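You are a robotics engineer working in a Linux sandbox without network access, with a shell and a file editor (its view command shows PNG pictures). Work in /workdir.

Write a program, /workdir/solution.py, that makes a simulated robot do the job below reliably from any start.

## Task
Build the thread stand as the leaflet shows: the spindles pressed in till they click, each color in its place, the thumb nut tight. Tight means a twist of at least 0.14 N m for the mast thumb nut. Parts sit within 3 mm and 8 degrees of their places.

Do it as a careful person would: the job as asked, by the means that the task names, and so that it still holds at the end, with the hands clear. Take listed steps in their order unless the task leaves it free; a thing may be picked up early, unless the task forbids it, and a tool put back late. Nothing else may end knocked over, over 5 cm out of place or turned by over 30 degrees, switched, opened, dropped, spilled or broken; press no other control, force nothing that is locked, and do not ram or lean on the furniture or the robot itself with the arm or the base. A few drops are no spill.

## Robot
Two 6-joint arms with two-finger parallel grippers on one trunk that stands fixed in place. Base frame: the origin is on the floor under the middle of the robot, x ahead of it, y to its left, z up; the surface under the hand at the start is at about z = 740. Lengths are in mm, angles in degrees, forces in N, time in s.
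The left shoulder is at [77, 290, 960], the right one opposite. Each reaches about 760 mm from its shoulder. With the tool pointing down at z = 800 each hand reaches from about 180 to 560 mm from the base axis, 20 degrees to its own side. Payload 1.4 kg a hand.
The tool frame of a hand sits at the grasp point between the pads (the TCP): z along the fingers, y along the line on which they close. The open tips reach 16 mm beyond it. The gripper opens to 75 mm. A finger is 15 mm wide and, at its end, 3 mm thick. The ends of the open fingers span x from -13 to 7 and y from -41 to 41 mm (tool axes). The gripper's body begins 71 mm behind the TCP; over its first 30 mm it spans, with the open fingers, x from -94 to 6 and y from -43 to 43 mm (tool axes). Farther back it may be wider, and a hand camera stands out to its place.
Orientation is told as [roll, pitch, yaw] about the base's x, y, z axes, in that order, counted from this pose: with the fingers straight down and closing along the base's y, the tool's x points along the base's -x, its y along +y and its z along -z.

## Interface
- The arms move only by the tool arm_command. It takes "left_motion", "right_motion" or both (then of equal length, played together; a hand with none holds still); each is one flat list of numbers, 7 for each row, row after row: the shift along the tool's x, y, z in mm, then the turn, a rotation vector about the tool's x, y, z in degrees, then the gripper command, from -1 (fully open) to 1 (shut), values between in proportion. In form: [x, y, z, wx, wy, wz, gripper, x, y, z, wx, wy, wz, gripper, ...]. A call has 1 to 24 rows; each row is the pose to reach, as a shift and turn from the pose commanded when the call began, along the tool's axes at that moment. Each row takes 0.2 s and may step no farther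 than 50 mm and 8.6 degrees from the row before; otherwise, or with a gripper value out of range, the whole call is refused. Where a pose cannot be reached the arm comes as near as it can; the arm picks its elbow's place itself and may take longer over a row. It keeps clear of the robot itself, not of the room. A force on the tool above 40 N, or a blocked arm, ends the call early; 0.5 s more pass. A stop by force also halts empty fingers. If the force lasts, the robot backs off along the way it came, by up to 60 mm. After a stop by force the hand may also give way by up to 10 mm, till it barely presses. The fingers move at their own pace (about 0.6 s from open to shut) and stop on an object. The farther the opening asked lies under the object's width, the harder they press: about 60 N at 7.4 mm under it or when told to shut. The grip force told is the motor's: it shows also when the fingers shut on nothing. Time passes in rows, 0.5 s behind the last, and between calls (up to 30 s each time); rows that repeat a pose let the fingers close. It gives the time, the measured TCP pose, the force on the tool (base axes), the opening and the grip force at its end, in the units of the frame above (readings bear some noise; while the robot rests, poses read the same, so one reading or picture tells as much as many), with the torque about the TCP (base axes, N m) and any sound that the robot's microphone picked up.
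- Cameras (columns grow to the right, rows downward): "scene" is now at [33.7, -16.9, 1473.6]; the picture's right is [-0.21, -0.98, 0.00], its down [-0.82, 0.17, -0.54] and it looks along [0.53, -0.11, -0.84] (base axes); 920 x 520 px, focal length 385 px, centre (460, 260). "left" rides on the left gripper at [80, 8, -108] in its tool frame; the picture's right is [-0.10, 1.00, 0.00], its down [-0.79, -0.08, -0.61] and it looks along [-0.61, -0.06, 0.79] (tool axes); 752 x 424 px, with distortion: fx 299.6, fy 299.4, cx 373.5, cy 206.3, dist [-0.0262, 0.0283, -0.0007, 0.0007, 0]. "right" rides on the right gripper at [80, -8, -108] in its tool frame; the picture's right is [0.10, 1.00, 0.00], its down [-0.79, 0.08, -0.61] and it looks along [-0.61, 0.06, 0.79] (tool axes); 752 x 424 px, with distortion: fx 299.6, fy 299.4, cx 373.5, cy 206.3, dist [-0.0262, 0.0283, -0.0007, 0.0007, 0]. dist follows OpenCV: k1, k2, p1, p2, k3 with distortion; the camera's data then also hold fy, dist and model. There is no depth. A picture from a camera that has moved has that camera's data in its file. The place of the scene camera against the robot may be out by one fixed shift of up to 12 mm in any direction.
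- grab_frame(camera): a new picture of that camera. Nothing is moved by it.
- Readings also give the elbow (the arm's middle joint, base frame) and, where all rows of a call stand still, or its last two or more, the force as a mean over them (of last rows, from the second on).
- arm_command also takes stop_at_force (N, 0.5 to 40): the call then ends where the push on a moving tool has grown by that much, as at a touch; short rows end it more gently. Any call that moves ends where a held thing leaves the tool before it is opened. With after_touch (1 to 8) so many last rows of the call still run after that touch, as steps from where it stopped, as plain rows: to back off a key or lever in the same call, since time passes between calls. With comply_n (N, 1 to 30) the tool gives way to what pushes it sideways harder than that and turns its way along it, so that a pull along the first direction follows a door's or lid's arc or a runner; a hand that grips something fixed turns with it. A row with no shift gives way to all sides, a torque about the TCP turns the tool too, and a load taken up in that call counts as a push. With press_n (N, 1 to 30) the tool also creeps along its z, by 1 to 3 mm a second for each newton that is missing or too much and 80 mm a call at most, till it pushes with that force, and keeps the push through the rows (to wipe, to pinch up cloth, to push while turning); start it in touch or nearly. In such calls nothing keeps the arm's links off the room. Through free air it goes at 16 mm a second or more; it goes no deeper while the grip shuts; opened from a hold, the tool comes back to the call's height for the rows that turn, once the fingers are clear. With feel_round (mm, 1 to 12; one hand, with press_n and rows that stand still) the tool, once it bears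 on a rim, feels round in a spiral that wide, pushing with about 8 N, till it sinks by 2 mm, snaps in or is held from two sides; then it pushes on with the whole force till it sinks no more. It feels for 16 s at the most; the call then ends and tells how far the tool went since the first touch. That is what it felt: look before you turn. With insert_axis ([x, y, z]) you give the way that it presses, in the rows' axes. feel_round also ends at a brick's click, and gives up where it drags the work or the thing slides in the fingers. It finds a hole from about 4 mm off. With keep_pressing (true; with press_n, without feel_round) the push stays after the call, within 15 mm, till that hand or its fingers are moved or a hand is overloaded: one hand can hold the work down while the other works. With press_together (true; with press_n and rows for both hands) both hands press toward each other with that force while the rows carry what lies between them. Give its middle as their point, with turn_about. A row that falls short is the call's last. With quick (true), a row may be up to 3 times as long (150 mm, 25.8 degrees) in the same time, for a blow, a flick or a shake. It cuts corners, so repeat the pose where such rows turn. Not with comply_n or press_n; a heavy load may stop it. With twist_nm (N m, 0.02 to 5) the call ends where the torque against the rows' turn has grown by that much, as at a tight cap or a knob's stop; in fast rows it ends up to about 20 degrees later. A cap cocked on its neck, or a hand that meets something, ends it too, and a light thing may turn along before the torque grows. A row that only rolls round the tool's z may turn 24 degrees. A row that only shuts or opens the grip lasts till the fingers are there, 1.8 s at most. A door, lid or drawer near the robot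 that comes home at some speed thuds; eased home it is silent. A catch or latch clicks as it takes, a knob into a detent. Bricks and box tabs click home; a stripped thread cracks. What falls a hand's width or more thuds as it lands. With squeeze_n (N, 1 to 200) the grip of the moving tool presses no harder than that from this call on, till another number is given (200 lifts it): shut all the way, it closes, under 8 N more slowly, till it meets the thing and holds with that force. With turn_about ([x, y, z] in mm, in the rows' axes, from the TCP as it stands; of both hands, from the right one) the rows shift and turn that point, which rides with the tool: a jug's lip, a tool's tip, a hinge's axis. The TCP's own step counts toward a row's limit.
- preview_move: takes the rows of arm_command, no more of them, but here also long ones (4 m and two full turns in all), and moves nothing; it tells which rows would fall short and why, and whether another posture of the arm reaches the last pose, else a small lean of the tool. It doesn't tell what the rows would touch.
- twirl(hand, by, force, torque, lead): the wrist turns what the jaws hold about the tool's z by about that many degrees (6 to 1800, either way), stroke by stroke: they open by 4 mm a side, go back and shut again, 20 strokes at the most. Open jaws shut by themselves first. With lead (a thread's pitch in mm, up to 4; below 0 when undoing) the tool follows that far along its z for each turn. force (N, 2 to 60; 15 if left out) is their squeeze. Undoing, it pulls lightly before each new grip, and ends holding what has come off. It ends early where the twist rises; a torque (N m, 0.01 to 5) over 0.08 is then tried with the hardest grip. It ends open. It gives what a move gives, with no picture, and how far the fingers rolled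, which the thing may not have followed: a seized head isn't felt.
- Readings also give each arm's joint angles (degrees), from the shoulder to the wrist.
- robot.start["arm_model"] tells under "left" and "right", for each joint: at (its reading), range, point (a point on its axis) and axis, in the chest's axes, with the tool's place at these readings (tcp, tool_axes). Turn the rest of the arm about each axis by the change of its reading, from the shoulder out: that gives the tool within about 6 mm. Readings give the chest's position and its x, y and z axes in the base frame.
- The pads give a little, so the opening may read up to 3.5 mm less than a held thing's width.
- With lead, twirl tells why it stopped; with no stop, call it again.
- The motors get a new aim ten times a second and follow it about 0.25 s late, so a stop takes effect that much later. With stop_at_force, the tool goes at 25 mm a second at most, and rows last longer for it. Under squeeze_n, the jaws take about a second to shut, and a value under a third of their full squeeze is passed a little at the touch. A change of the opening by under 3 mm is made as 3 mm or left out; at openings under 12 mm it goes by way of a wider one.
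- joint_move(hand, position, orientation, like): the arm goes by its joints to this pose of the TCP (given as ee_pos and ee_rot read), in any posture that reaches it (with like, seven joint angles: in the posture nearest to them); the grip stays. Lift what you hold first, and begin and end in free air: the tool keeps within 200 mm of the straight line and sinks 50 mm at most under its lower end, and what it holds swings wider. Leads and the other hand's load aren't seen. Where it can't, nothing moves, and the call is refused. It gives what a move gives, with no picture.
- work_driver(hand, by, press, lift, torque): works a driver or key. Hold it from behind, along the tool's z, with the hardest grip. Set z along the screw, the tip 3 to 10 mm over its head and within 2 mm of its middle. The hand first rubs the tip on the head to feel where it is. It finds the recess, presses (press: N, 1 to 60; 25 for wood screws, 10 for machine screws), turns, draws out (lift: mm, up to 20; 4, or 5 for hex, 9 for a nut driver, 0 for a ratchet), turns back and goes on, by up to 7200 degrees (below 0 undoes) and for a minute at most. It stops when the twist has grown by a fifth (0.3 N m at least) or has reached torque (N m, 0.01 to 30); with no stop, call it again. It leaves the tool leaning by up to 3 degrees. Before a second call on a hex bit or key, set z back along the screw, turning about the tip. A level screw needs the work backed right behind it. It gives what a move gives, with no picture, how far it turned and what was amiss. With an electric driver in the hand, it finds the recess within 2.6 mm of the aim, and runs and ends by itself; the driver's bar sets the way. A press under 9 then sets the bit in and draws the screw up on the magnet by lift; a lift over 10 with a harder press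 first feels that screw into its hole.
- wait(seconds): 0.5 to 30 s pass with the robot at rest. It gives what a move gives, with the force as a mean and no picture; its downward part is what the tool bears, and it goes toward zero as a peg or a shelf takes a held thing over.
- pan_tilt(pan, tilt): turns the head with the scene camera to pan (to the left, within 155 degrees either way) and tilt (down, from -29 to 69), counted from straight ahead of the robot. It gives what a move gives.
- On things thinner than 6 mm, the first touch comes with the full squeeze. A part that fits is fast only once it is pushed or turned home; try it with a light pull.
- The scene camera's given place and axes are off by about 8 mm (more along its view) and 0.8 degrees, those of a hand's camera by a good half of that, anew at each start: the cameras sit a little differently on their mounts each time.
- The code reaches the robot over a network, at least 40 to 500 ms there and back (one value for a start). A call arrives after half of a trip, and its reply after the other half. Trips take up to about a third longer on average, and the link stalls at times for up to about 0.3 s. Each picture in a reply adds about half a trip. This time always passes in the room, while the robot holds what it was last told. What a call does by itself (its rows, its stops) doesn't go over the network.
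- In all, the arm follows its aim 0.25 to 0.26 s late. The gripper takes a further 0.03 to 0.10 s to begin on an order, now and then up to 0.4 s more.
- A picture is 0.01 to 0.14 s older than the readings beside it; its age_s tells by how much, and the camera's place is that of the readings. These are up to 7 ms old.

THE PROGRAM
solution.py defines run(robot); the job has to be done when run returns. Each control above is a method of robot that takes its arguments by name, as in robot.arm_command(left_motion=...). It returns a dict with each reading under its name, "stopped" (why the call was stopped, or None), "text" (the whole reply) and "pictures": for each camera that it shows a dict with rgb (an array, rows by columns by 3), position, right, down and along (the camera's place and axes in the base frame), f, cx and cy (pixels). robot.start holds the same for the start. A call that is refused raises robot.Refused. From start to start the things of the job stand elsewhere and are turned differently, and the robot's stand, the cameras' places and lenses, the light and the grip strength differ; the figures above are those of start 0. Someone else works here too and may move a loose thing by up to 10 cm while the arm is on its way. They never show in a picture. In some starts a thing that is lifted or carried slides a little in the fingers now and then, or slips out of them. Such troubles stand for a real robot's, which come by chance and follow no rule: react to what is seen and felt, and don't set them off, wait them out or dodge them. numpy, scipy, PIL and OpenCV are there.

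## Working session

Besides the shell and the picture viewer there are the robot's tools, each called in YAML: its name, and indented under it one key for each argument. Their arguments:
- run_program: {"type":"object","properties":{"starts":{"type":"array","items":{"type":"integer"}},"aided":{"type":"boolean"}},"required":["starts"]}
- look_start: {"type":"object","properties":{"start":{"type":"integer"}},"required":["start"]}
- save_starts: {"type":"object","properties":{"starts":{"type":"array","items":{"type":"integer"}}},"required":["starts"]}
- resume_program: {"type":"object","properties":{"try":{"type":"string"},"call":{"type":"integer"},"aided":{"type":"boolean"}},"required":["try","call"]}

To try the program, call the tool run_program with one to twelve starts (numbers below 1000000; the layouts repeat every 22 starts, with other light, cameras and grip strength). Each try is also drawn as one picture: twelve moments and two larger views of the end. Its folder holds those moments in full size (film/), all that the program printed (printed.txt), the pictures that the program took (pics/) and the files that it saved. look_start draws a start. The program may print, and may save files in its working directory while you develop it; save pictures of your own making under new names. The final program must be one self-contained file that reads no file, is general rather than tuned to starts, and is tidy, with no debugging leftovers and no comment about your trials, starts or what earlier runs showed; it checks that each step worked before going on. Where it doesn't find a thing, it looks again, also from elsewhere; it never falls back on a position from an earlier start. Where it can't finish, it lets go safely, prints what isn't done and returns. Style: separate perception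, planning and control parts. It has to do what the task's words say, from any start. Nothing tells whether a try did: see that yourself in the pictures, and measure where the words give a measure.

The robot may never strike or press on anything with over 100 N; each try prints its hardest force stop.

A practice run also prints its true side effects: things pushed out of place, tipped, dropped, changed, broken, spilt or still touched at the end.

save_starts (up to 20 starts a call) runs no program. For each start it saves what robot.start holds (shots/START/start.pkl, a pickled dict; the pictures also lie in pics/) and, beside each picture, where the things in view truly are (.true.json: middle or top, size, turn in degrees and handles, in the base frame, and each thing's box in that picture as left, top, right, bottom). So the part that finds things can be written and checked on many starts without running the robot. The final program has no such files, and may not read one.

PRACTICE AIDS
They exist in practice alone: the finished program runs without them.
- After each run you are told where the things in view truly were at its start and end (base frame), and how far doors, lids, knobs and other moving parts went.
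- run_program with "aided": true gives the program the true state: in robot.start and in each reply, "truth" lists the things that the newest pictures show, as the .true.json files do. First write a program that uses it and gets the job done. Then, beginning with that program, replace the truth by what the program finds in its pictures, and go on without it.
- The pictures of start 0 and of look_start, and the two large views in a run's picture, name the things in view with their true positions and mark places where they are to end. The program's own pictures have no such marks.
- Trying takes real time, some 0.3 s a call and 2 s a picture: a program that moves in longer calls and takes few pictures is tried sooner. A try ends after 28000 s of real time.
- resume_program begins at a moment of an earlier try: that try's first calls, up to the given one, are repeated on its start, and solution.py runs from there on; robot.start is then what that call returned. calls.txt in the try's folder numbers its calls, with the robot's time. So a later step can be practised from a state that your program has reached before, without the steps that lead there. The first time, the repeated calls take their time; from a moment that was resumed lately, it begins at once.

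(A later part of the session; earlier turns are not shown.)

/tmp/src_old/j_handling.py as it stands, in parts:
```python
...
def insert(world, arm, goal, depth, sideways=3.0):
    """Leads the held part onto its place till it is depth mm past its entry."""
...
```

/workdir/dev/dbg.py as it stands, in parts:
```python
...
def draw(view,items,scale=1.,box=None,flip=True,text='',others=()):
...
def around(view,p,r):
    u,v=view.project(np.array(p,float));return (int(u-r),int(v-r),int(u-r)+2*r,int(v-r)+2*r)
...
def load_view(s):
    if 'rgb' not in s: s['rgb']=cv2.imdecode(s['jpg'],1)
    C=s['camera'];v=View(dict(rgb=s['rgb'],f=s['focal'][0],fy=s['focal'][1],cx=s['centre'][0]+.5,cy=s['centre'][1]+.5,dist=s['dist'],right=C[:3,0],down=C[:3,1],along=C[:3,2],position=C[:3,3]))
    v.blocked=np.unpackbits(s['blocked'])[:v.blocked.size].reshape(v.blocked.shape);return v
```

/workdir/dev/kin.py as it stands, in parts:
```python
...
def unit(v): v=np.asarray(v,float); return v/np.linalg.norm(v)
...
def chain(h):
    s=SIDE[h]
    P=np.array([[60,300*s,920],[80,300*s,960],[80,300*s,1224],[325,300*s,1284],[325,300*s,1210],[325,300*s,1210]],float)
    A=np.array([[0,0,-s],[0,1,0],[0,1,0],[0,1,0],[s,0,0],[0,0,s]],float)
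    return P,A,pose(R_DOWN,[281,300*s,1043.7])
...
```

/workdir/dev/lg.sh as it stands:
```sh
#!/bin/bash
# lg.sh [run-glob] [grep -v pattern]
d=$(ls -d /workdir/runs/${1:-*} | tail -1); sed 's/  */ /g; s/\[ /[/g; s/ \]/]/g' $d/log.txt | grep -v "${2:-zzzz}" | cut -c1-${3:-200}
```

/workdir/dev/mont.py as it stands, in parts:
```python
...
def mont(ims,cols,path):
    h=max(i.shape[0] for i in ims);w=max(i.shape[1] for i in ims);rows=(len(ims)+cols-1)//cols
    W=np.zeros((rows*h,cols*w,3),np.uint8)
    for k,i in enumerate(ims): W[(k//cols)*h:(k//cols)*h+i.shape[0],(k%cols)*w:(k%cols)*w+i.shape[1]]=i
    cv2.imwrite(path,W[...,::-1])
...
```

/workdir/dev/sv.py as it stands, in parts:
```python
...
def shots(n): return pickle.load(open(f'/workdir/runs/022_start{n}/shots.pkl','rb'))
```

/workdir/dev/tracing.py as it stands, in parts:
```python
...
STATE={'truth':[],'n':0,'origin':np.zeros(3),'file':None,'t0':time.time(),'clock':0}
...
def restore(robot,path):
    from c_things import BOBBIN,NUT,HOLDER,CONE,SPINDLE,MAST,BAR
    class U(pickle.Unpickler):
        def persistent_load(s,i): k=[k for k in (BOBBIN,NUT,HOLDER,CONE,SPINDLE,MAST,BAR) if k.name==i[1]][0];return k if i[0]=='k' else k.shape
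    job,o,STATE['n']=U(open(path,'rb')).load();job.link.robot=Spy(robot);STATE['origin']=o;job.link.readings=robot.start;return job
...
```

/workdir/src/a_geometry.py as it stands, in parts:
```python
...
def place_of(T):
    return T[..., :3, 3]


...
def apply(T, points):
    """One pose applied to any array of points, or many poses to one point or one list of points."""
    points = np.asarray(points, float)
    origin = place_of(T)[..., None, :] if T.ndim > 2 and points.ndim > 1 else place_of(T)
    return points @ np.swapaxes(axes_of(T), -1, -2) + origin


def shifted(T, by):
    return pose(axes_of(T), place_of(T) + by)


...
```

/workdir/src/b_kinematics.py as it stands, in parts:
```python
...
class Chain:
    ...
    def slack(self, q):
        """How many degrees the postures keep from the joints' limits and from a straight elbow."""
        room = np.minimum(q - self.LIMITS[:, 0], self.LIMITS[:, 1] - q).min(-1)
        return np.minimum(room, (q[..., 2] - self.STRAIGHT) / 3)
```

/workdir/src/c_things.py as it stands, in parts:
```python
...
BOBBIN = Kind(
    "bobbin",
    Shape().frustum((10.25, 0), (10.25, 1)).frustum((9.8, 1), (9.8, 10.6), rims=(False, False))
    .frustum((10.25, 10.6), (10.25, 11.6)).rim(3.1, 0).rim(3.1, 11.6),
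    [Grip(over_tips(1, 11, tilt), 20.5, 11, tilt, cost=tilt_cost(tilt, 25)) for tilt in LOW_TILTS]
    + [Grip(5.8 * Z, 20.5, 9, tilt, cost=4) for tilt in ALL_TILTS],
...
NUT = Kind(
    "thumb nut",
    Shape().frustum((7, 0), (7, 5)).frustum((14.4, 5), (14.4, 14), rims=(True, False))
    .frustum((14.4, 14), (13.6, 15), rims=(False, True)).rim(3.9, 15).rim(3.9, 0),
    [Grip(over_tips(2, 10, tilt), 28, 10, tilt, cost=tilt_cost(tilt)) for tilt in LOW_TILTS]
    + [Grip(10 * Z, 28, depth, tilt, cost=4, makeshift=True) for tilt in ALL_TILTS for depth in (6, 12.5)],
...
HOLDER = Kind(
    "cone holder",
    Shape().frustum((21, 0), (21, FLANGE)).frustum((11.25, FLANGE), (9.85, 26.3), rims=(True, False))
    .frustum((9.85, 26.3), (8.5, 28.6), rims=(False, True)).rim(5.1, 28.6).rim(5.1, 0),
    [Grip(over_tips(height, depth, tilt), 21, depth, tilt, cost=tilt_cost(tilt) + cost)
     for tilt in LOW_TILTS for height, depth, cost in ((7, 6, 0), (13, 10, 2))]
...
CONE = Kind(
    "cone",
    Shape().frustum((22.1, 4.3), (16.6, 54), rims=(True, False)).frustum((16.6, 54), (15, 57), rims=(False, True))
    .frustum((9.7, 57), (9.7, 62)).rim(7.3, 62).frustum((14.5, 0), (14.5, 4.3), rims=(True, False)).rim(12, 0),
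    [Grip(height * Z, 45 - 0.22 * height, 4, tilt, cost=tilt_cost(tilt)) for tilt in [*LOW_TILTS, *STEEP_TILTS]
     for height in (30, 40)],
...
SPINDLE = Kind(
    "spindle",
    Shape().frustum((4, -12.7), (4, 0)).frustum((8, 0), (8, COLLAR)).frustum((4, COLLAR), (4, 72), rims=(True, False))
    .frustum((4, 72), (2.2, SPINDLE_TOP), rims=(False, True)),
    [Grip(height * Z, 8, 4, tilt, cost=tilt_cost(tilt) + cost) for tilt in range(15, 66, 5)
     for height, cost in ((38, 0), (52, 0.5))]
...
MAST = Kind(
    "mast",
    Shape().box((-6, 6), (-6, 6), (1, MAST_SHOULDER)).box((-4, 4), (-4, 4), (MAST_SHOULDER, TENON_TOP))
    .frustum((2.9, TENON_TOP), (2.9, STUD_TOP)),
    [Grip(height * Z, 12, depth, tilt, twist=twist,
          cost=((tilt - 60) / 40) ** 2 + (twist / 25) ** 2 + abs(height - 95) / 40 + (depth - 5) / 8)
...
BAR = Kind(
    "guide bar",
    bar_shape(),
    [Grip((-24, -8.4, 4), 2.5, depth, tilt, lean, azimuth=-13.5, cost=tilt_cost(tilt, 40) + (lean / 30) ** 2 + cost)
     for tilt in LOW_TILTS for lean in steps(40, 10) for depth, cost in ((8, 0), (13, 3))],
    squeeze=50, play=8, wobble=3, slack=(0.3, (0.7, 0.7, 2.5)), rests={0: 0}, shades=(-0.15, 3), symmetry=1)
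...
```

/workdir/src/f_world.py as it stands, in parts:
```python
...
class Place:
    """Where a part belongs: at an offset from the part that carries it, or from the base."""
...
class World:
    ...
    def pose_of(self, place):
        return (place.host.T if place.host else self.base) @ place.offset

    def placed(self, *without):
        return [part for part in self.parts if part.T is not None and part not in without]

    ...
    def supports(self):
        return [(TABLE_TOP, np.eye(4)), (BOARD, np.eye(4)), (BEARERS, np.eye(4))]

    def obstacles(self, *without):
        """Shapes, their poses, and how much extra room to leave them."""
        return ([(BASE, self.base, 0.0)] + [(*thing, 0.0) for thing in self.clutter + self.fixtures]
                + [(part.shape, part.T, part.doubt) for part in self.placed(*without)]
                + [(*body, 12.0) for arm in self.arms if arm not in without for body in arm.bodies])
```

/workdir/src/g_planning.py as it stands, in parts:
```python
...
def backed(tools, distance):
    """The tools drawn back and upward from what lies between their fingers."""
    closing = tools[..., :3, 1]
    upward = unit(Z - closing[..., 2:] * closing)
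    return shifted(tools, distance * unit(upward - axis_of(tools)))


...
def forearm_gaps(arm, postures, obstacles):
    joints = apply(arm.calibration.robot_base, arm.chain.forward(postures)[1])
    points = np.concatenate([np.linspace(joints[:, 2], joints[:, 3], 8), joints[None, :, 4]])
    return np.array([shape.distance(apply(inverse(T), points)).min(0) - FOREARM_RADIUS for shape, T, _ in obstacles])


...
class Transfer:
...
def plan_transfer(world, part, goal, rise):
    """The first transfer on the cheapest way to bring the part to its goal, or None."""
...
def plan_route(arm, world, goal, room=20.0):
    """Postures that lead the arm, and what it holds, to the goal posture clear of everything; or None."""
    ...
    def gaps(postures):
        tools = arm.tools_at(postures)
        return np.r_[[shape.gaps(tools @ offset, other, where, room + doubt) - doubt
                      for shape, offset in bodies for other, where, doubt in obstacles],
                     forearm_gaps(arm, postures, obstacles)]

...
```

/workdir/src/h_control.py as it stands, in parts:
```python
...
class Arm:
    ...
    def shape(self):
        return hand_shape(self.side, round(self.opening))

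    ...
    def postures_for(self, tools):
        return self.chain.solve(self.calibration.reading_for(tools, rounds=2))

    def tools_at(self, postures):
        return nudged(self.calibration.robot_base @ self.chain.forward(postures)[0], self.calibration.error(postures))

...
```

```bash
cd /workdir && dev/lg.sh "023_start2" "look\|fit " 180 | head -70
```

```text
#4 board 0.6822304857819201
#4 leaflet ('red', 'yellow', 'blue') 0.9911825294262195 0.4856214129791604 243.0 398.0
#5 base 0.7895116001386089 [-0.54 -0.51 0. 0. 0. 0.04]
#27 recognise thumb nut 6 sup 0.02 level True overlap -25 False [-277. 461. 3.] err[-219.3 670.9 -3.8] tilt 90.0/0
#30 recognise thumb nut 7 sup 0.02 level True overlap -25 False [-289. 447. 3.] err[-231.7 657.5 -3.8] tilt 90.0/0
#33 recognise cone holder 8 sup 0.74 level False overlap -25 True [111. 372. 10.] err[1.5 0.5 -1.1] tilt 25.5/26
#35 recognise cone holder 9 sup 0.75 level True overlap -25 True [18. 325. 14.] err[0.7 0.2 0.2] tilt 0.0/0
#38 recognise cone holder 10 sup 0.64 level True overlap -25 True [256. 105. 4.] err[8.4 -0.5 1.] tilt 0.2/0
#40 recognise blue cone 11 sup 0.77 level True overlap -25 True [-103. 82. 20.] err[0.1 0.2 -0.1] tilt 0.2/0
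#42 recognise bobbin 12 sup 0.50 level False overlap -25 True [-57. -207. 13.] err[64.2 -130.9 17.7] tilt 42.2/0
#44 recognise bobbin 13 sup 0.41 level False overlap -25 True [-56. -208. 15.] err[65. -131.8 20.1] tilt 42.1/0
#46 recognise red cone 14 sup 0.82 level True overlap -25 True [30. -233. 31.] err[0.5 -0. -0.] tilt 0.1/0
#48 recognise yellow cone 15 sup 0.71 level True overlap -25 True [29. -313. 31.] err[0.6 -0.3 -0.1] tilt 0.2/0
#54 recognise thumb nut 16 sup 0.16 level False overlap -25 False [-269. 455. 4.] err[-211.5 665.2 -3.2] tilt 67.7/0
#57 recognise thumb nut 17 sup 0.03 level True overlap -25 False [-290. 452. 3.] err[-232.4 662. -3.8] tilt 90.0/0
#59 recognise thumb nut 18 sup 0.02 level True overlap -25 False [-266. -527. 3.] err[-208.8 -317.2 -3.7] tilt 90.0/0
#62 recognise thumb nut 19 sup 0.10 level True overlap -25 False [-318. -538. 3.] err[-260.6 -328.3 -3.6] tilt 90.0/0
#64 recognise thumb nut 20 sup 0.10 level False overlap -25 False [-251. -558. 9.] err[-193.8 -348.3 1.6] tilt 118.9/0
#67 recognise thumb nut 21 sup 0.19 level True overlap -25 False [-255. -533. -4.] err[-198. -322.7 -10.6] tilt 180.0/0
#70 recognise thumb nut 22 sup 0.08 level True overlap -25 False [-242. 453. 3.] err[-184.4 662.9 -3.7] tilt 90.0/0
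#73 recognise thumb nut 23 sup 0.01 level True overlap -25 False [-257. 449. 3.] err[-199.4 658.5 -3.8] tilt 90.0/0
#78 recognise thumb nut 25 sup 0.41 level False overlap 17 False [-108. 70. 0.] err[-50.3 280.3 -6.8] tilt 26.9/0
#80 recognise thumb nut 26 sup 0.46 level True overlap 16 False [-92. 70. 3.] err[-34.5 280.2 -3.8] tilt 90.0/0
#85 recognise thumb nut 28 sup 0.34 level True overlap -25 True [-120. -79. -4.] err[-62.8 131. -10.6] tilt 180.0/0
#87 recognise thumb nut 29 sup 0.38 level False overlap -25 False [-119. -74. -6.] err[-61.1 135.8 -12.9] tilt 13.0/0
#89 recognise thumb nut 30 sup 0.45 level False overlap 7 False [101. 372. -2.] err[158.6 581.6 -8.7] tilt 10.4/0
#92 recognise thumb nut 31 sup 0.45 level True overlap -1 False [142. 383. 4.] err[199.4 593.4 -3.3] tilt 90.0/0
#99 recognise thumb nut 33 sup 0.00 level True overlap -25 False [0. 505. -3.] err[57.5 715.1 -10.5] tilt 0.0/0
#101 recognise thumb nut 34 sup 0.32 level False overlap -25 False [5. 537. 3.] err[62.3 746.8 -4.2] tilt 30.3/0
#104 recognise thumb nut 35 sup 0.76 level True overlap 4 False [-57. -210. 8.] err[0.4 0.2 0.5] tilt 0.1/0
#106 recognise thumb nut 36 sup 0.72 level True overlap 4 False [-58. -210. 8.] err[-0. 0.5 0.6] tilt 0.0/0
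#116 recognise thumb nut 40 sup 0.42 level True overlap 4 False [97. 363. -4.] err[154.7 573.4 -10.5] tilt 0.0/0
#118 recognise thumb nut 41 sup 0.51 level True overlap 4 False [111. 372. -3.] err[168.4 581.9 -10.4] tilt 0.0/0
#122 recognise thumb nut 43 sup 0.75 level True overlap 4 False [-57. -210. 8.] err[0.4 0.2 0.5] tilt 0.1/0
#124 recognise thumb nut 44 sup 0.72 level True overlap 4 False [-57. -210. 8.] err[0.2 0.4 0.6] tilt 0.1/0
#128 recognise thumb nut 46 sup 0.36 level True overlap -25 False [269. 299. 3.] err[326. 508.9 -3.9] tilt 89.9/0
#131 recognise thumb nut 47 sup 0.50 level False overlap -25 False [257. 279. 8.] err[315. 488.9 0.8] tilt 59.9/0
#134 recognise thumb nut 48 sup 0.88 level False overlap -25 True [246. 257. 11.] err[303.3 467.2 4.3] tilt 54.7/0
#134 STEP ready clock 333.0 real 297 cpu 43
#134 PLAN thumb nut [246. 257. 11.] None
#134 PLAN bobbin [-57. -207. 13.] right final=True cost 0.7 az30 tilt56 lean14 hold az0 tilt15 lean0 to [39. -80. 22.]
#139 WEAK find bobbin sup 0.28 n 195 err[62.1 -138.2 12.5] tilt 44.5/0
#140 MISHAP the bobbin isn't where it was @ take < fetch < install
#141 base 0.7816857441204176 [-0.57 -0.51 0. 0. 0. 0.1]
#144 recognise bobbin 50 sup 0.39 level False overlap -25 True [-63. -212. 10.] err[58.9 -136.2 14.5] tilt 35.0/0
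#146 recognise bobbin 51 sup 0.58 level False overlap -25 True [-60. -205. 24.] err[61.8 -129.1 28.7] tilt 31.7/0
#150 recognise bobbin 52 sup 0.45 level False overlap -25 True [-53. -224. 20.] err[68.7 -147.9 24.9] tilt 125.7/0
#155 recognise bobbin 53 sup 0.46 level False overlap -25 True [-58. -207. 13.] err[64. -131.4 18.4] tilt 42.1/0
#157 recognise bobbin 54 sup 0.41 level False overlap -25 True [-53. -201. 4.] err[68.6 -125.1 8.8] tilt 48.7/0
#160 recognise bobbin 55 sup 0.46 level False overlap -25 True [-57. -207. 15.] err[64.9 -131.4 20.2] tilt 135.3/0
#160 PLAN bobbin [-57. -207. 15.] right final=False cost 5.2 az90 tilt10 lean8 hold az0 tilt130 lean0 to [-64. -414. -1.]
#163 WEAK find bobbin sup 0.29 n 216 err[65. -130.7 20.8] tilt 138.4/0
#164 MISHAP the bobbin isn't where it was @ take < fetch < install
#165 base 0.781499931086108 [-0.54 -0.51 -0. 0. 0. 0.08]
#167 recognise bobbin 57 sup 0.41 level False overlap -25 True [-58. -214. 18.] err[63.4 -137.7 23.] tilt 29.4/0
#169 recognise bobbin 58 sup 0.51 level False overlap -25 True [-53. -222. 18.] err[68.4 -146.4 23.4] tilt 126.2/0
#172 recognise bobbin 59 sup 0.47 level False overlap -25 True [-58. -212. 12.] err[63.8 -136.3 17.3] tilt 47.6/0
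#172 PLAN bobbin [-58. -212. 12.] right final=True cost 1.0 az-69 tilt18 lean-6 hold az0 tilt30 lean0 to [39. -80. 22.]
#176 WEAK find bobbin sup 0.22 n 199 err[58. -129.6 17.3] tilt 45.5/0
#177 MISHAP the bobbin isn't where it was @ take < fetch < install
#178 base 0.8066478984233733 [-0.31 -0.23 0. 0. 0. 0.32]
#180 recognise bobbin 61 sup 0.40 level False overlap -25 True [-58. -214. 18.] err[63.1 -137.5 23.5] tilt 30.7/0
#183 recognise bobbin 62 sup 0.47 level False overlap -25 True [-53. -220. 16.] err[68.5 -144.1 21.5] tilt 56.7/0
#187 recognise bobbin 63 sup 0.45 level False overlap -25 True [-58. -213. 12.] err[64. -136.7 16.9] tilt 46.2/0
#192 recognise bobbin 64 sup 0.45 level False overlap -25 True [-57. -207. 13.] err[64.5 -131.2 17.6] tilt 43.1/0
#194 recognise bobbin 65 sup 0.39 level False overlap -25 True [-59. -213. 16.] err[62.6 -136.9 21.3] tilt 45.2/0
#197 recognise bobbin 66 sup 0.44 level False overlap -25 True [-57. -208. 15.] err[64.7 -132.1 20.2] tilt 134.4/0
#197 PLAN bobbin [-57. -207. 13.] right final=True cost 0.8 az38 tilt57 lean14 hold az0 tilt15 lean0 to [39. -80. 22.]
#198 MISHAP the right arm has no free way @ travel < take < fetch < install
#199 base 0.7809076908173368 [-0.51 -0.51 -0. 0. 0. 0.1]
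```

```bash
cd /workdir && dev/lg.sh "023_start12" "look\|fit \|^#[0-9]* base" 170 | head -48; echo; dev/lg.sh "023_start15" "look\|fit \|^#[0-9]* base" 170 | head -58; ls runs/023_start11 runs/023_start12 runs/023_start15| tr '\n' ' '
```

```text
#4 board 0.6110214747152748
#4 leaflet ('red', 'yellow', 'blue') 0.9098592365361455 0.4322927526801426 285.0 312.0
#27 recognise cone holder 6 sup 0.67 level True overlap -25 True [28. 383. 3.] err[1.5 0.4 0.1] tilt 0.1/0
#30 recognise cone holder 7 sup 0.63 level True overlap -25 True [-113. 292. 3.] err[0.8 0.1 0.2] tilt 0.1/0
#33 recognise cone holder 8 sup 0.69 level True overlap -25 True [62. 205. 14.] err[0.7 0.3 0.3] tilt 0.1/0
#36 recognise red cone 9 sup 0.80 level True overlap -25 True [-127. 40. 20.] err[0.3 0.5 -0.1] tilt 0.2/0
#38 recognise bobbin 10 sup 0.62 level True overlap -25 True [124. 25. 6.] err[0.3 0.4 -0.1] tilt 0.1/0
#40 recognise thumb nut 11 sup 0.62 level False overlap -25 True [-75. -260. 10.] err[-0.6 -0.2 3.3] tilt 28.3/0
#42 recognise thumb nut 12 sup 0.49 level False overlap -25 True [-74. -259. 6.] err[0. 0.7 -0.7] tilt 39.0/0
#45 recognise yellow cone 13 sup 0.66 level True overlap -25 True [108. -342. 31.] err[1.6 2.4 -0.1] tilt 0.1/0
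#47 recognise blue cone 14 sup 0.78 level True overlap -25 True [35. -346. 31.] err[1.6 0.2 -0.1] tilt 0.1/0
#47 STEP ready clock 98.2 real 95 cpu 18
#47 PLAN bobbin [124. 25. 6.] left final=True cost 0.4 az-20 tilt30 lean0 hold az0 tilt30 lean0 to [39. -80. 22.]
#57 closed bobbin w 19.1 g 16.8 off [1.7 0.3 0.1 -0.2 -0.3 -0.]
#64 line_up bobbin miss [-3. 1.7 -15.5 0.3 -1.1 0.] True
#72 line_up bobbin miss [1. 1.5 -0.4 1.4 1.6 0.] True
#77 bear off[-0.04 0.43 12.79 0.27 0.2 0.27] push[-0. 0.3 -1.1] F[0.6 -0.2 -0.1] w19.1
#78 slid off[0.02 0.03 1.54 0.22 0.33 0.24] push[0.2 -0. -1.9] F[0.5 -0.1 2.] w19.1
#79 rub off[-0.73 0.26 0.33 -0.2 -0.26 0.4] push[-0.7 0.5 -2.3] F[1.5 0. 3.1] w19.1
#84 seated bobbin [0.21 -0.13 0.65 -0.04 -2.85 0.02]
#84 STEP bobbin clock 163.0 real 186 cpu 21
#84 PLAN mast [134. 184. 14.] left final=True cost 5.1 az0 tilt24 lean24 hold az0 tilt90 lean0 to [39. 0. 10.]
#95 closed mast w 11.2 g 56.7 off [1.6 -0.8 1.8 0.1 -0.3 -0.2]
#103 line_up mast miss [5.4 -3.4 -1.6 -0.9 -1.8 0.9] False
#109 line_up mast miss [-0.1 -3.5 -0.8 -0.3 0.1 -1.1] True
#117 line_up mast miss [-0.9 0. 0.2 -0.1 0.1 0.1] True
#123 bear off[-1.79 1.07 28.18 -0.05 0.04 -0.07] push[0.9 -0.2 -0.7] F[0.1 -0.6 0.9] w11.2
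#124 bear off[-0.8 1.01 27.41 0.06 0.18 0.14] push[1. -0.3 -0.6] F[-0.9 0.5 -0.7] w11.2
#125 slid off[-0.87 -1.08 -1.79 -0.24 0.41 -0.28] push[-1.9 0.6 -0.8] F[0.9 -0.7 -1.] w11.2
#130 seated mast [-0.49 -0.15 -5.55 0.31 0.01 -0.28]
#130 MISHAP the mast doesn't sit in its place @ install
#131 MISHAP the left arm has no free way @ travel < park < find_stand < recover
#132 MISHAP the left arm has no free way @ travel < park < find_stand < recover
#133 MISHAP the left arm has no free way @ travel < park < find_stand < recover
#134 MISHAP the left arm has no free way @ travel < park < find_stand < recover
#135 MISHAP the left arm has no free way @ travel < park < find_stand < recover
#136 MISHAP the left arm has no free way @ travel < park < find_stand < recover
#138 END 254.9

#4 board 0.6949140655704432
#4 leaflet ('red', 'yellow', 'blue') 1.0565509422057273 0.46906877955879644 277.0 320.0
#27 recognise cone holder 6 sup 0.50 level True overlap -25 True [55. 397. 3.] err[1.9 -0.4 0.1] tilt 0.1/0
#29 recognise cone holder 7 sup 0.62 level True overlap -25 True [56. 395. 3.] err[2.1 -1.6 -0.1] tilt 0.1/0
#32 recognise cone holder 8 sup 0.64 level True overlap -25 True [-70. 321. 14.] err[0.7 -0. 0.3] tilt 0.1/0
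#35 recognise cone holder 9 sup 0.71 level True overlap -18 True [179. 285. 14.] err[1.5 0.5 0.2] tilt 0.1/0
#38 recognise bobbin 10 sup 0.75 level True overlap -25 True [-134. 51. -5.] err[0.5 0.2 -0.1] tilt 0.0/0
#41 recognise red cone 11 sup 0.81 level True overlap -25 True [-129. -99. 20.] err[0.4 0. -0.] tilt 0.1/0
#43 recognise yellow cone 12 sup 0.67 level True overlap -25 True [34. -187. 31.] err[0.9 -0. -0.1] tilt 0.2/0
#45 recognise blue cone 13 sup 0.86 level True overlap -25 True [-123. -197. 20.] err[0.5 -0.1 -0.1] tilt 0.1/0
#47 recognise thumb nut 14 sup 0.73 level True overlap -25 True [-39. -199. 8.] err[0.2 -0. 0.6] tilt 0.0/0
#47 STEP ready clock 96.4 real 93 cpu 19
#47 PLAN bobbin [-134. 51. -5.] right final=True cost 0.5 az60 tilt20 lean-0 hold az0 tilt20 lean0 to [39. -80. 22.]
#58 closed bobbin w 19.6 g 15.9 off [-0.8 0.7 -0.2 0.2 -0. 0.1]
#67 line_up bobbin miss [0.1 0.3 -7.5 0.3 -1.6 -0.] True
#74 line_up bobbin miss [0.7 -1.2 -0.3 0.5 -0.4 -0.] True
#79 bear off[-2.79 0.5 17.79 -0.06 0.16 0.43] push[0.4 -0.4 -1.4] F[-3.5 -0.3 1.8] w19.6
#80 bear off[-0.21 -0.82 16.79 0.03 0.25 0.35] push[0.1 -0.1 -1.] F[-0.5 0.9 0.3] w19.6
#81 bear off[0.23 0.18 17.25 0.26 0.12 0.15] push[0.1 -0.2 -1.1] F[2.7 1.5 0.8] w19.6
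#82 bear off[0.35 -0.64 17.74 -0.13 0.11 0.31] push[0.2 -0.2 -1.3] F[-2. 0. -0.8] w19.6
#83 bear off[1.99 -0.53 18.33 -0.08 -0.08 0.23] push[0.1 -0. -1.3] F[0.4 -0.1 1.4] w19.6
#84 bear off[-0.55 -0.13 16.24 0.09 0.01 0.13] push[-0.2 -0.1 -0.6] F[-0.4 0.3 0.9] w19.6
#85 bear off[-0.07 -0.3 15.28 0.09 -0. 0.17] push[-0.4 -0.1 -0.2] F[0.5 0.4 0.2] w19.6
#86 bear off[-0.78 -0.05 16.85 -0.03 0.07 -0.18] push[0.2 -0.1 -1.1] F[-1.1 -0.6 -0.2] w19.6
#87 bear off[-0.49 -0.79 16.09 0.06 0.08 0.12] push[-0.1 0.1 -0.7] F[-2.6 -0.6 1.] w19.6
#88 bear off[-0.09 -0.2 16.65 -0.19 0.32 -0.1] push[0.4 0.1 -1.2] F[-2.6 -1. 0.2] w19.6
#89 bear off[-0.02 0.08 17.25 0.11 0.29 -0.14] push[0.1 0.2 -1.1] F[0.9 -0.6 1.8] w19.6
#90 bear off[2.85 0.99 17.9 -0.01 -0.04 -0.09] push[-0. -0.2 -1.1] F[0.3 -0.2 1.1] w19.6
#91 bear off[-0.48 0.06 16.08 0.05 -0.3 0.05] push[-0.4 0. -0.5] F[-0.4 -0.8 0.8] w19.6
#92 bear off[-0.43 -0.56 16.33 -0.03 0.05 0.14] push[-0.2 -0.1 -0.6] F[-1.3 0. -0.2] w19.6
#93 bear off[-0.54 0.43 17.14 0.03 0.17 -0.26] push[0.1 0. -1.1] F[2.5 0.5 0.4] w19.6
#97 line_up bobbin miss [2.4 -0.5 1.3 -1.6 1.6 0.] True
#102 line_up bobbin miss [-3.3 -1.9 4.1 -0.4 -0.2 0.] True
#107 line_up bobbin miss [2.9 0.6 -2.8 0.3 -2. -0.] True
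#109 bear off[-1.67 0.51 16.43 0.02 0.52 -0.16] push[0.1 -0.1 -1.2] F[-0.7 -0.8 -0.1] w19.5
#110 bear off[-1.13 0.76 13.8 -0.18 0.99 -0.12] push[-0.2 -0.3 -0.4] F[-2.3 -1.2 0.2] w19.5
#111 slid off[-1.13 0.99 -0.46 -0.27 0.91 -0.27] push[-0.1 -0.1 -1.3] F[0.5 -0.2 1.6] w19.5
#116 seated bobbin [0.03 0.23 0.33 -0.3 -0.58 0.01]
#116 STEP bobbin clock 217.6 real 273 cpu 22
#116 PLAN mast [134. 184. 14.] left final=True cost 6.9 az0 tilt30 lean30 hold az0 tilt90 lean0 to [39. 0. 10.]
#129 closed mast w 11.2 g 53.6 off [2. -1.1 3.5 -0.1 -0.4 -0.2]
#136 line_up mast miss [4.1 -1.6 -1. -0.3 -1.3 -0.2] False
#146 line_up mast miss [0.2 -0.6 -1.1 -0.4 -0.3 -0.6] True
#148 bear off[-0.59 0.73 23.73 0.33 0.2 0.15] push[-0.1 0.1 -0.3] F[0.7 0.6 -0.3] w11.2
#149 slid off[-0.55 1.13 -0.93 0.49 0.17 0.48] push[-0.1 0.3 -1.3] F[-0.7 0.2 0.1] w11.2
#154 seated mast [0.26 -0.02 3.15 0.83 0.07 1.9]
#154 MISHAP the mast doesn't sit in its place @ install
#155 PLAN mast [39. -1. 119.] right final=True cost 1.4 az14 tilt80 lean1 hold az0 tilt80 lean0 to [40. 0. 10.]
#158 MISHAP the right arm has no free way @ travel < take < fetch < install
#159 PLAN mast [39. -1. 119.] right final=True cost 1.4 az14 tilt80 lean1 hold az0 tilt80 lean0 to [40. 0. 10.]
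#160 MISHAP the right arm has no free way @ travel < take < fetch < install
#161 PLAN mast [39. -1. 119.] right final=True cost 1.4 az14 tilt80 lean1 hold az0 tilt80 lean0 to [40. 0. 10.]
#162 MISHAP the right arm has no free way @ travel < take < fetch < install
#163 PLAN mast [39. -1. 119.] right final=True cost 1.4 az14 tilt80 lean1 hold az0 tilt80 lean0 to [40. 0. 10.]
#164 MISHAP the right arm has no free way @ travel < take < fetch < install
#165 PLAN mast [39. -1. 119.] right final=True cost 1.4 az14 tilt80 lean1 hold az0 tilt80 lean0 to [40. 0. 10.]
#166 MISHAP the right arm has no free way @ travel < take < fetch < install
#167 PLAN mast [39. -1. 119.] right final=True cost 1.4 az14 tilt80 lean1 hold az0 tilt80 lean0 to [40. 0. 10.]
runs/023_start11: calls.txt cp_131.pkl cp_134.pkl cp_136.pkl cp_138.pkl cp_140.pkl cp_142.pkl cp_144.pkl cp_146.pkl cp_54.pkl cp_93.pkl film film.png log.txt pics printed.txt shots.pkl solution.py  runs/023_start12: calls.txt cp_130.pkl cp_131.pkl cp_132.pkl cp_133.pkl cp_134.pkl cp_135.pkl cp_136.pkl cp_47.pkl cp_84.pkl film film.png log.txt pics printed.txt shots.pkl solution.py  runs/023_start15: calls.txt cp_116.pkl cp_154.pkl cp_158.pkl cp_160.pkl cp_162.pkl cp_164.pkl cp_166.pkl cp_168.pkl cp_47.pkl film film.png log.txt pics printed.txt shots.pkl solution.py 
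```

```bash
cd /workdir && export OMP_NUM_THREADS=1 OPENBLAS_NUM_THREADS=1 && cat > dev/cp.py <<'EOF'
"load a checkpoint offline"
import sys,glob,types
sys.path[:0]=['/workdir/src','/workdir/dev']
from n_job import *
import tracing,n_job
tracing.STATE['file']=sys.stdout
class Dummy:
    Refused=Exception;start={}
def load(run,n):
    d=sorted(glob.glob(f'/workdir/runs/{run}'))[-1]
    job=tracing.restore(Dummy(),f'{d}/cp_{n}.pkl');return job,job.world
def names(world,*without):
    return ['table','board','bearers','base']+['clutter']*len(world.clutter)+['trunk','beyond']+[p.name for p in world.placed(*without)]+[a.name+x for a in world.arms if a not in without for x in(' hand',' forearm')]
def show_gaps(arm,world,q):
    obs=[(*s,0.) for s in world.supports()]+world.obstacles(arm,arm.held);T=arm.tools_at(q[None]);fg=forearm_gaps(arm,q[None],obs)[:,0]
    print(q.round(),'slack %.0f'%arm.chain.slack(q),place_of(T[0]).round(),[(n,round(float(arm.shape.gaps(T,o,w,40.)[0])),round(float(f)),d) for n,(o,w,d),f in zip(names(world,arm,arm.held),obs,fg) if min(arm.shape.gaps(T,o,w,40.)[0],f)<20+d])
EOF
cat > /tmp/a.py <<'EOF'
import sys;sys.path.insert(0,'/workdir/dev')
from cp import *
job,w=load('023_start11',134)
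L,R=w.arms
for a in w.arms: show_gaps(a,w,a.posture)
p=[p for p in w.parts if p.kind is SPINDLE][2]
t=plan_transfer(w,p,w.pose_of(Place(SPINDLE_SEATS[0])),31)
g=L.postures_for(backed(p.T@t.tool_on_part,50));show_gaps(L,w,g)
for s in np.linspace(0,1,9): show_gaps(L,w,L.posture+(g-L.posture)*s)
print(plan_route(L,w,g))
job,w=load('023_start12',131)
L,R=w.arms
for a in w.arms: show_gaps(a,w,a.posture)
EOF
python3 /tmp/a.py
```

```text
[ 43.  43. 121. -70. 134.  -0.] slack 18 [ -3.   1. 134.] [('mast', 21, 127, 1.0)]
[-36.  -4. 102.  82.  90. -12.] slack 6 [-277. -454.  260.] []
[  3.  17. 120.  12.  92.   1.] slack 35 [-49. 252. 105.] [('spindle', 20, 116, 1.0), ('spindle', 8, 116, 1.0)]
[ 43.  43. 121. -70. 134.  -0.] slack 18 [ -3.   1. 134.] [('mast', 21, 127, 1.0)]
[ 38.  40. 121. -60. 129.   0.] slack 28 [ 15.  30. 129.] [('mast', 8, 104, 1.0)]
[ 33.  37. 121. -50. 123.   0.] slack 36 [ 28.  62. 123.] []
[ 28.  33. 121. -39. 118.   0.] slack 36 [ 33.  96. 116.] []
[ 23.  30. 120. -29. 113.   1.] slack 36 [ 31. 131. 110.] []
[ 18.  27. 120. -19. 107.   1.] slack 36 [ 21. 166. 105.] []
[ 13.  23. 120.  -9. 102.   1.] slack 35 [  4. 198. 102.] [('spindle', 19, 92, 1.0), ('spindle', 19, 92, 1.0)]
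[  8.  20. 120.   2.  97.   1.] slack 35 [-20. 227. 102.] [('spindle', 7, 104, 1.0), ('spindle', 9, 104, 1.0)]
[  3.  17. 120.  12.  92.   1.] slack 35 [-49. 252. 105.] [('spindle', 20, 116, 1.0), ('spindle', 8, 116, 1.0)]
None
[ 39.  28. 135. -73. 129.   5.] slack 15 [ -4.   1. 171.] [('trunk', 40, 17, 0.0), ('mast', 21, 163, 2.0), ('red cone', 14, 119, 2.0)]
[ 17.  23. 154. -68.  55.  -8.] slack 20 [-106. -181.  105.] []
```

```bash
cd /workdir && export OMP_NUM_THREADS=1 OPENBLAS_NUM_THREADS=1 && cat > /tmp/a.py <<'EOF'
import sys;sys.path.insert(0,'/workdir/dev')
from cp import *
job,w=load('023_start11',134)
L,R=w.arms
T=L.tool
for up,back in ((40,0),(90,30),(30,70)):
  g=L.postures_for(shifted(T,up*Z+back*unit((L.shoulder-place_of(T))*(1,1,0))))
  print(up,back)
  for s in np.linspace(0,1,4): show_gaps(L,w,L.posture+(g-L.posture)*s)
print(L.shape.gaps(T[None],w.parts[0].shape,w.parts[0].T,21.),L.shape.gaps(T[None],w.parts[0].shape,w.parts[0].T,40.),L.opening)
print(len(w.clutter),[np.round(c[0].bounds) for c in w.clutter])
EOF
python3 /tmp/a.py
```

```text
40 0
[ 43.  43. 121. -70. 134.  -0.] slack 18 [ -3.   1. 134.] [('mast', 21, 127, 1.0)]
[ 43.  41. 121. -68. 134.  -0.] slack 20 [ -3.   0. 147.] [('mast', 20, 126, 1.0)]
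[ 43.  38. 121. -65. 134.  -0.] slack 23 [ -3.   0. 161.] [('mast', 20, 126, 1.0)]
[ 43.  36. 121. -63. 134.  -0.] slack 25 [ -3.   1. 174.] [('mast', 21, 126, 1.0)]
90 30
[ 43.  43. 121. -70. 134.  -0.] slack 18 [ -3.   1. 134.] [('mast', 21, 127, 1.0)]
[ 43.  36. 123. -65. 134.  -0.] slack 23 [-10.   4. 166.] []
[ 44.  29. 125. -60. 134.  -0.] slack 28 [-18.   9. 196.] [('trunk', 40, 13, 0.0)]
[ 44.  22. 127. -55. 134.  -0.] slack 33 [-29.  17. 224.] [('trunk', 40, -8, 0.0)]
30 70
[ 43.  43. 121. -70. 134.  -0.] slack 18 [ -3.   1. 134.] [('mast', 21, 127, 1.0)]
[ 44.  39. 127. -71. 135.  -0.] slack 17 [-23.  12. 145.] []
[ 45.  34. 133. -72. 135.  -0.] slack 16 [-43.  24. 155.] []
[ 46.  29. 139. -74. 136.   0.] slack 14 [-63.  38. 164.] [('trunk', 40, 9, 0.0)]
[20.71] [20.71] 24.1
2 [array([[240., 110., -11.],
       [409., 572., 289.]]), array([[  55., -573.,  -11.],
       [ 261., -378.,   44.]])]
```

View /workdir/runs/023_start11/film.png

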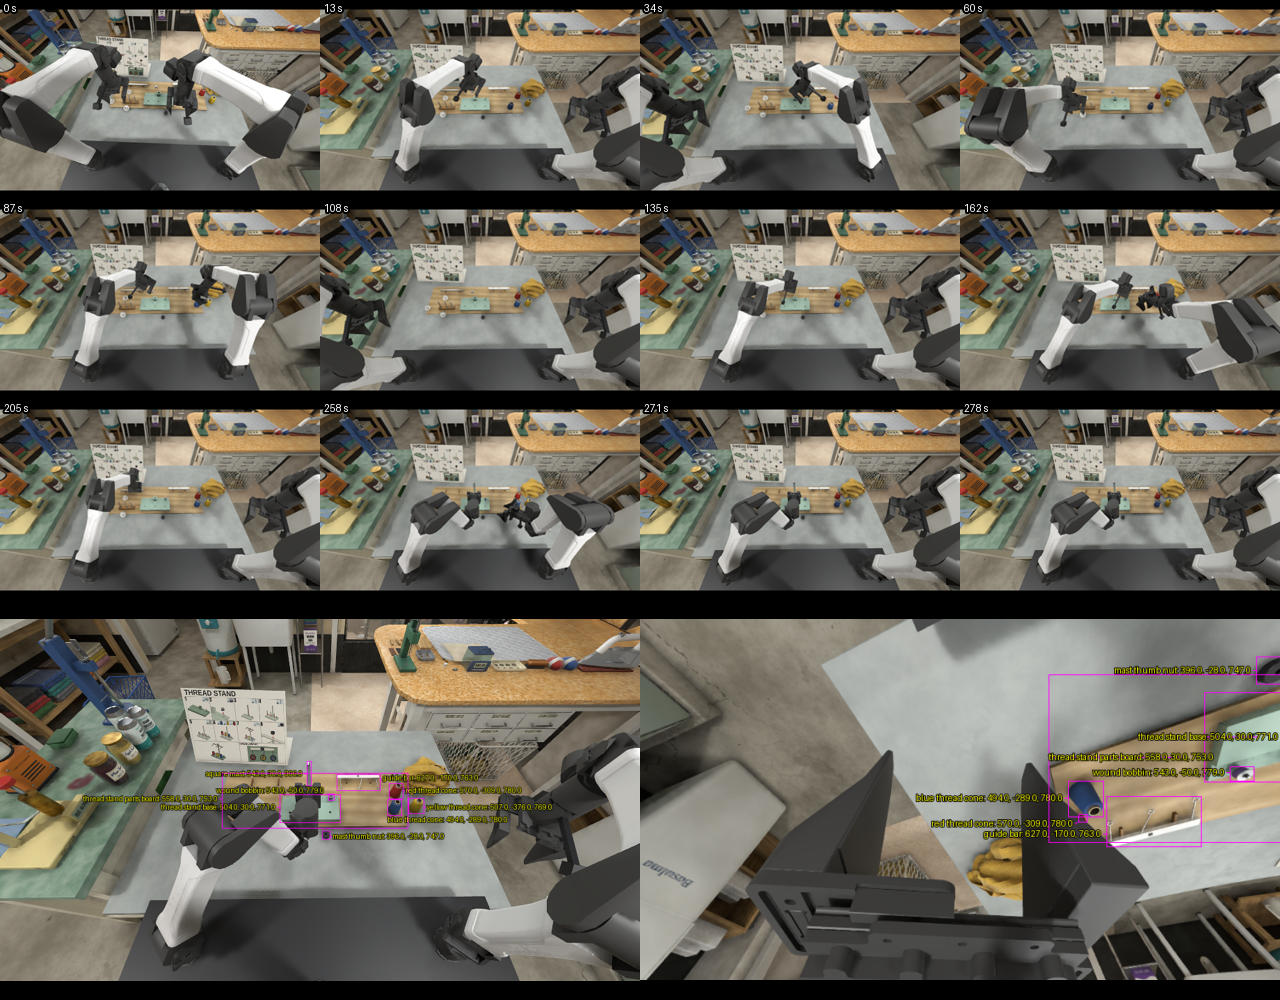

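```bash
cd /workdir && ls runs/023_start2/pics | head -8; cat dev/ov.py dev/dbg.py dev/sv.py; cat runs/023_start2/pics/$(ls runs/023_start2/pics | grep scene.json | sed -n 2p)
```

```text
000_left.json
000_left.png
000_right.json
000_right.png
000_scene.json
000_scene.png
004_scene.json
004_scene.png
"ov.py run idx cols scale [box]: shots with the fitted items"
import sys;sys.path[:0]=['/workdir/src','/workdir/dev']
from dbg import *
from c_things import *
SH={k.name:k.shape for k in (BOBBIN,NUT,HOLDER,CONE,SPINDLE,MAST,BAR)};SH['base']=BASE
S=pickle.load(open(sys.argv[1]+'/shots.pkl','rb'));idx=eval(sys.argv[2]);cols=int(sys.argv[3]);sc=float(sys.argv[4]);box=eval(sys.argv[5]) if len(sys.argv)>5 else None
ims=[]
for i in idx:
    v=load_view(S[i]);its=[(BOARD,np.eye(4))]+[(SH[n],T) for n,T in S[i]['items']]
    b=box
    if box and len(box)==2: b=around(v,box[0],box[1])
    ims.append(draw(v,its,sc,b,S[i]['cam']!='scene',f"{i} {S[i]['tag']}",its))
mont(ims,cols,'/workdir/v/m.png')
import sys,pickle,cv2,numpy as np
sys.path[:0]=['/workdir/src','/workdir/dev']
from a_geometry import *
from c_shapes import *
from d_fitting import *
from mont import mont,lab
np.set_printoptions(precision=2,suppress=True,linewidth=170)
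def draw(view,items,scale=1.,box=None,flip=True,text='',others=()):
    im=view.rgb.clip(0,255).astype(np.uint8)
    if box is None: box=(0,0,im.shape[1],im.shape[0])
    x0,y0,x1,y1=[int(v) for v in box]
    im=cv2.copyMakeBorder(im,400,400,400,400,cv2.BORDER_CONSTANT)[y0+400:y1+400,x0+400:x1+400]
    im=cv2.resize(im,None,fx=scale,fy=scale,interpolation=cv2.INTER_CUBIC)
    cols=[(255,0,0),(0,255,255),(255,0,255),(0,255,0),(255,255,0)]
    for k,(shape,T) in enumerate(items):
        p,px,n=visible_edges(view,shape,T,[o for o in others if o[1] is not T])
        for u,v in (px-(x0,y0)+.5)*scale-.5: cv2.circle(im,(int(round(u*4)),int(round(v*4))),3,cols[k%5],-1,cv2.LINE_AA,2)
    if flip: im=im[::-1,::-1]
    return lab(im,text)
def around(view,p,r):
    u,v=view.project(np.array(p,float));return (int(u-r),int(v-r),int(u-r)+2*r,int(v-r)+2*r)
def refine(make,g,groups,prior,gsig=3.,blurs=(2,1,.7,.6,.6),others=lambda T:(),gap=3.):
    """make(g,view)->Shape; groups: list of [views,T,expected]; joint fit of the shape numbers g (dict) and the poses"""
    names=list(g);g0=np.array([g[n] for n in names],float);x=g0.copy();K=len(x)
    for blur in blurs:
        H=np.eye(K)/gsig**2;b=-(x-g0)/gsig**2;back=[];rs=[]
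        for grp in groups:
            views,T,exp=grp[:3];Js=[];Os=[];Cs=[]
            for v in views:
                sh=make(dict(zip(names,x)),v);eye=apply(inverse(T),v.eye);sp=gap/v.scale(T[:3,3])
                P0,_=sh.edges(eye,sp);p,px,n=visible_edges(v,sh,T,others(T),gap)
                if len(p)<3: continue
                idx=np.array([np.argmin(((P0-q)**2).sum(1)) for q in p]);J=np.zeros((len(p),K))
                for k in range(K):
                    y=x.copy();y[k]+=1e-4;P1,_=make(dict(zip(names,y)),v).edges(eye,sp)
                    if len(P1)==len(P0): J[:,k]=((v.project(apply(T,P1[idx]))-px)*n).sum(1)/1e-4
                o,c=edge_candidates(v,px,n,int(2.5*blur+1.5));Js.append(np.c_[J,pixel_rates(v,T,p,n)]);Os.append(o);Cs.append(c)
            if not Js: back.append(None);continue
            J,o,c=map(np.concatenate,(Js,Os,Cs));l=c*np.exp(-.5*(o/blur)**2);sh_=l/(l.sum(1,keepdims=True)+.15);w=sh_.sum(1)/blur**2;m=(sh_*o).sum(1)/(sh_.sum(1)+1e-9)
            rs.append((np.sum(w*m*m)/w.sum())**.5)
            A=(J.T*w)@J;r=(J.T*w)@m;A[K:,K:]+=prior;r[K:]-=prior@difference(T,exp);Ai=np.linalg.inv(A[K:,K:])
            H+=A[:K,:K]-A[:K,K:]@Ai@A[K:,:K];b+=r[:K]-A[:K,K:]@Ai@r[K:];back.append((Ai,A[K:,:K],r[K:]))
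        dx=np.linalg.solve(H,b);x+=dx
        for grp,bk in zip(groups,back):
            if bk: grp[1]=nudged(grp[1],bk[0]@(bk[2]-bk[1]@dx))
    sd=np.sqrt(np.diag(np.linalg.inv(H)))
    print('rms',np.round(np.mean(rs),2),' '.join(f'{n}={a:.2f}({s:.2f})' for n,a,s in zip(names,x,sd)))
    return dict(zip(names,x))
def mount(s):
    a=unit([-.6093,-.0600*s,.7906]);r=unit([-.0977*s,.9952,0]);d=unit(np.cross(a,r));r=np.cross(d,a)
    return pose(np.c_[r,d,a],[81.2,7.3*s,-107.9])
def load_view(s):
    if 'rgb' not in s: s['rgb']=cv2.imdecode(s['jpg'],1)
    C=s['camera'];v=View(dict(rgb=s['rgb'],f=s['focal'][0],fy=s['focal'][1],cx=s['centre'][0]+.5,cy=s['centre'][1]+.5,dist=s['dist'],right=C[:3,0],down=C[:3,1],along=C[:3,2],position=C[:3,3]))
    v.blocked=np.unpackbits(s['blocked'])[:v.blocked.size].reshape(v.blocked.shape);return v
import sys;sys.path[:0]=['/workdir/src','/workdir/dev']
from dbg import *
import tracing;tracing.STATE['file']=sys.stdout
from i_survey import *
from offline import KINDS,pose_from
N=(0,1,3,4,6,9,13,14,19,21)
def shots(n): return pickle.load(open(f'/workdir/runs/022_start{n}/shots.pkl','rb'))
{"position": [38.9, -0.1, 1477.1], "right": [-0.0013, -1.0, 0.0], "down": [-0.8199, 0.0011, -0.5725], "along": [0.5725, -0.0007, -0.8199], "f": 404.1, "cx": 460.0, "cy": 260.0, "age_s": 0.039}
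```

View /workdir/runs/023_start2/pics/004_scene.png

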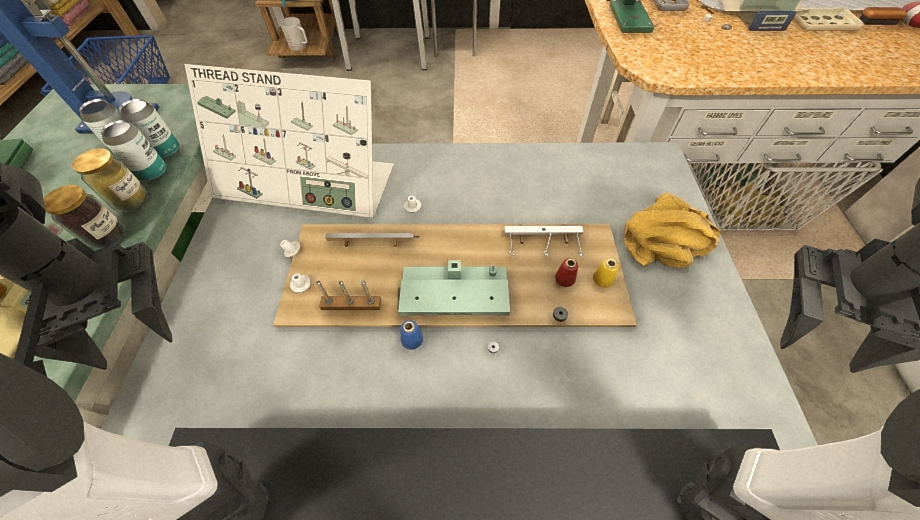

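```bash
cd /workdir && export OMP_NUM_THREADS=1 OPENBLAS_NUM_THREADS=1 && cat > /tmp/a.py <<'EOF'
import sys;sys.path[:0]=['/workdir/src','/workdir/dev']
from dbg import *
from c_things import *
SH={k.name:k.shape for k in (BOBBIN,NUT,HOLDER,CONE,SPINDLE,MAST,BAR)}
ims=[]
for run,i in (('12',11),('12',12),('11',8),('2',12),('2',48),('15',10),('15',14),('11',9)):
    S=pickle.load(open(f'runs/023_start{run}/shots.pkl','rb'));v=load_view(S[i]);n,T=S[i]['items'][-1];b=around(v,apply(T,SH[n].middle),48)
    ims.append(draw(v,[],2.5,b,True,f'{run} {i}'));ims.append(draw(v,[(SH[n],T)],2.5,b,True,n))
mont(ims,6,'v/m.png')
EOF
python3 /tmp/a.py
```

```text
(no output)
```

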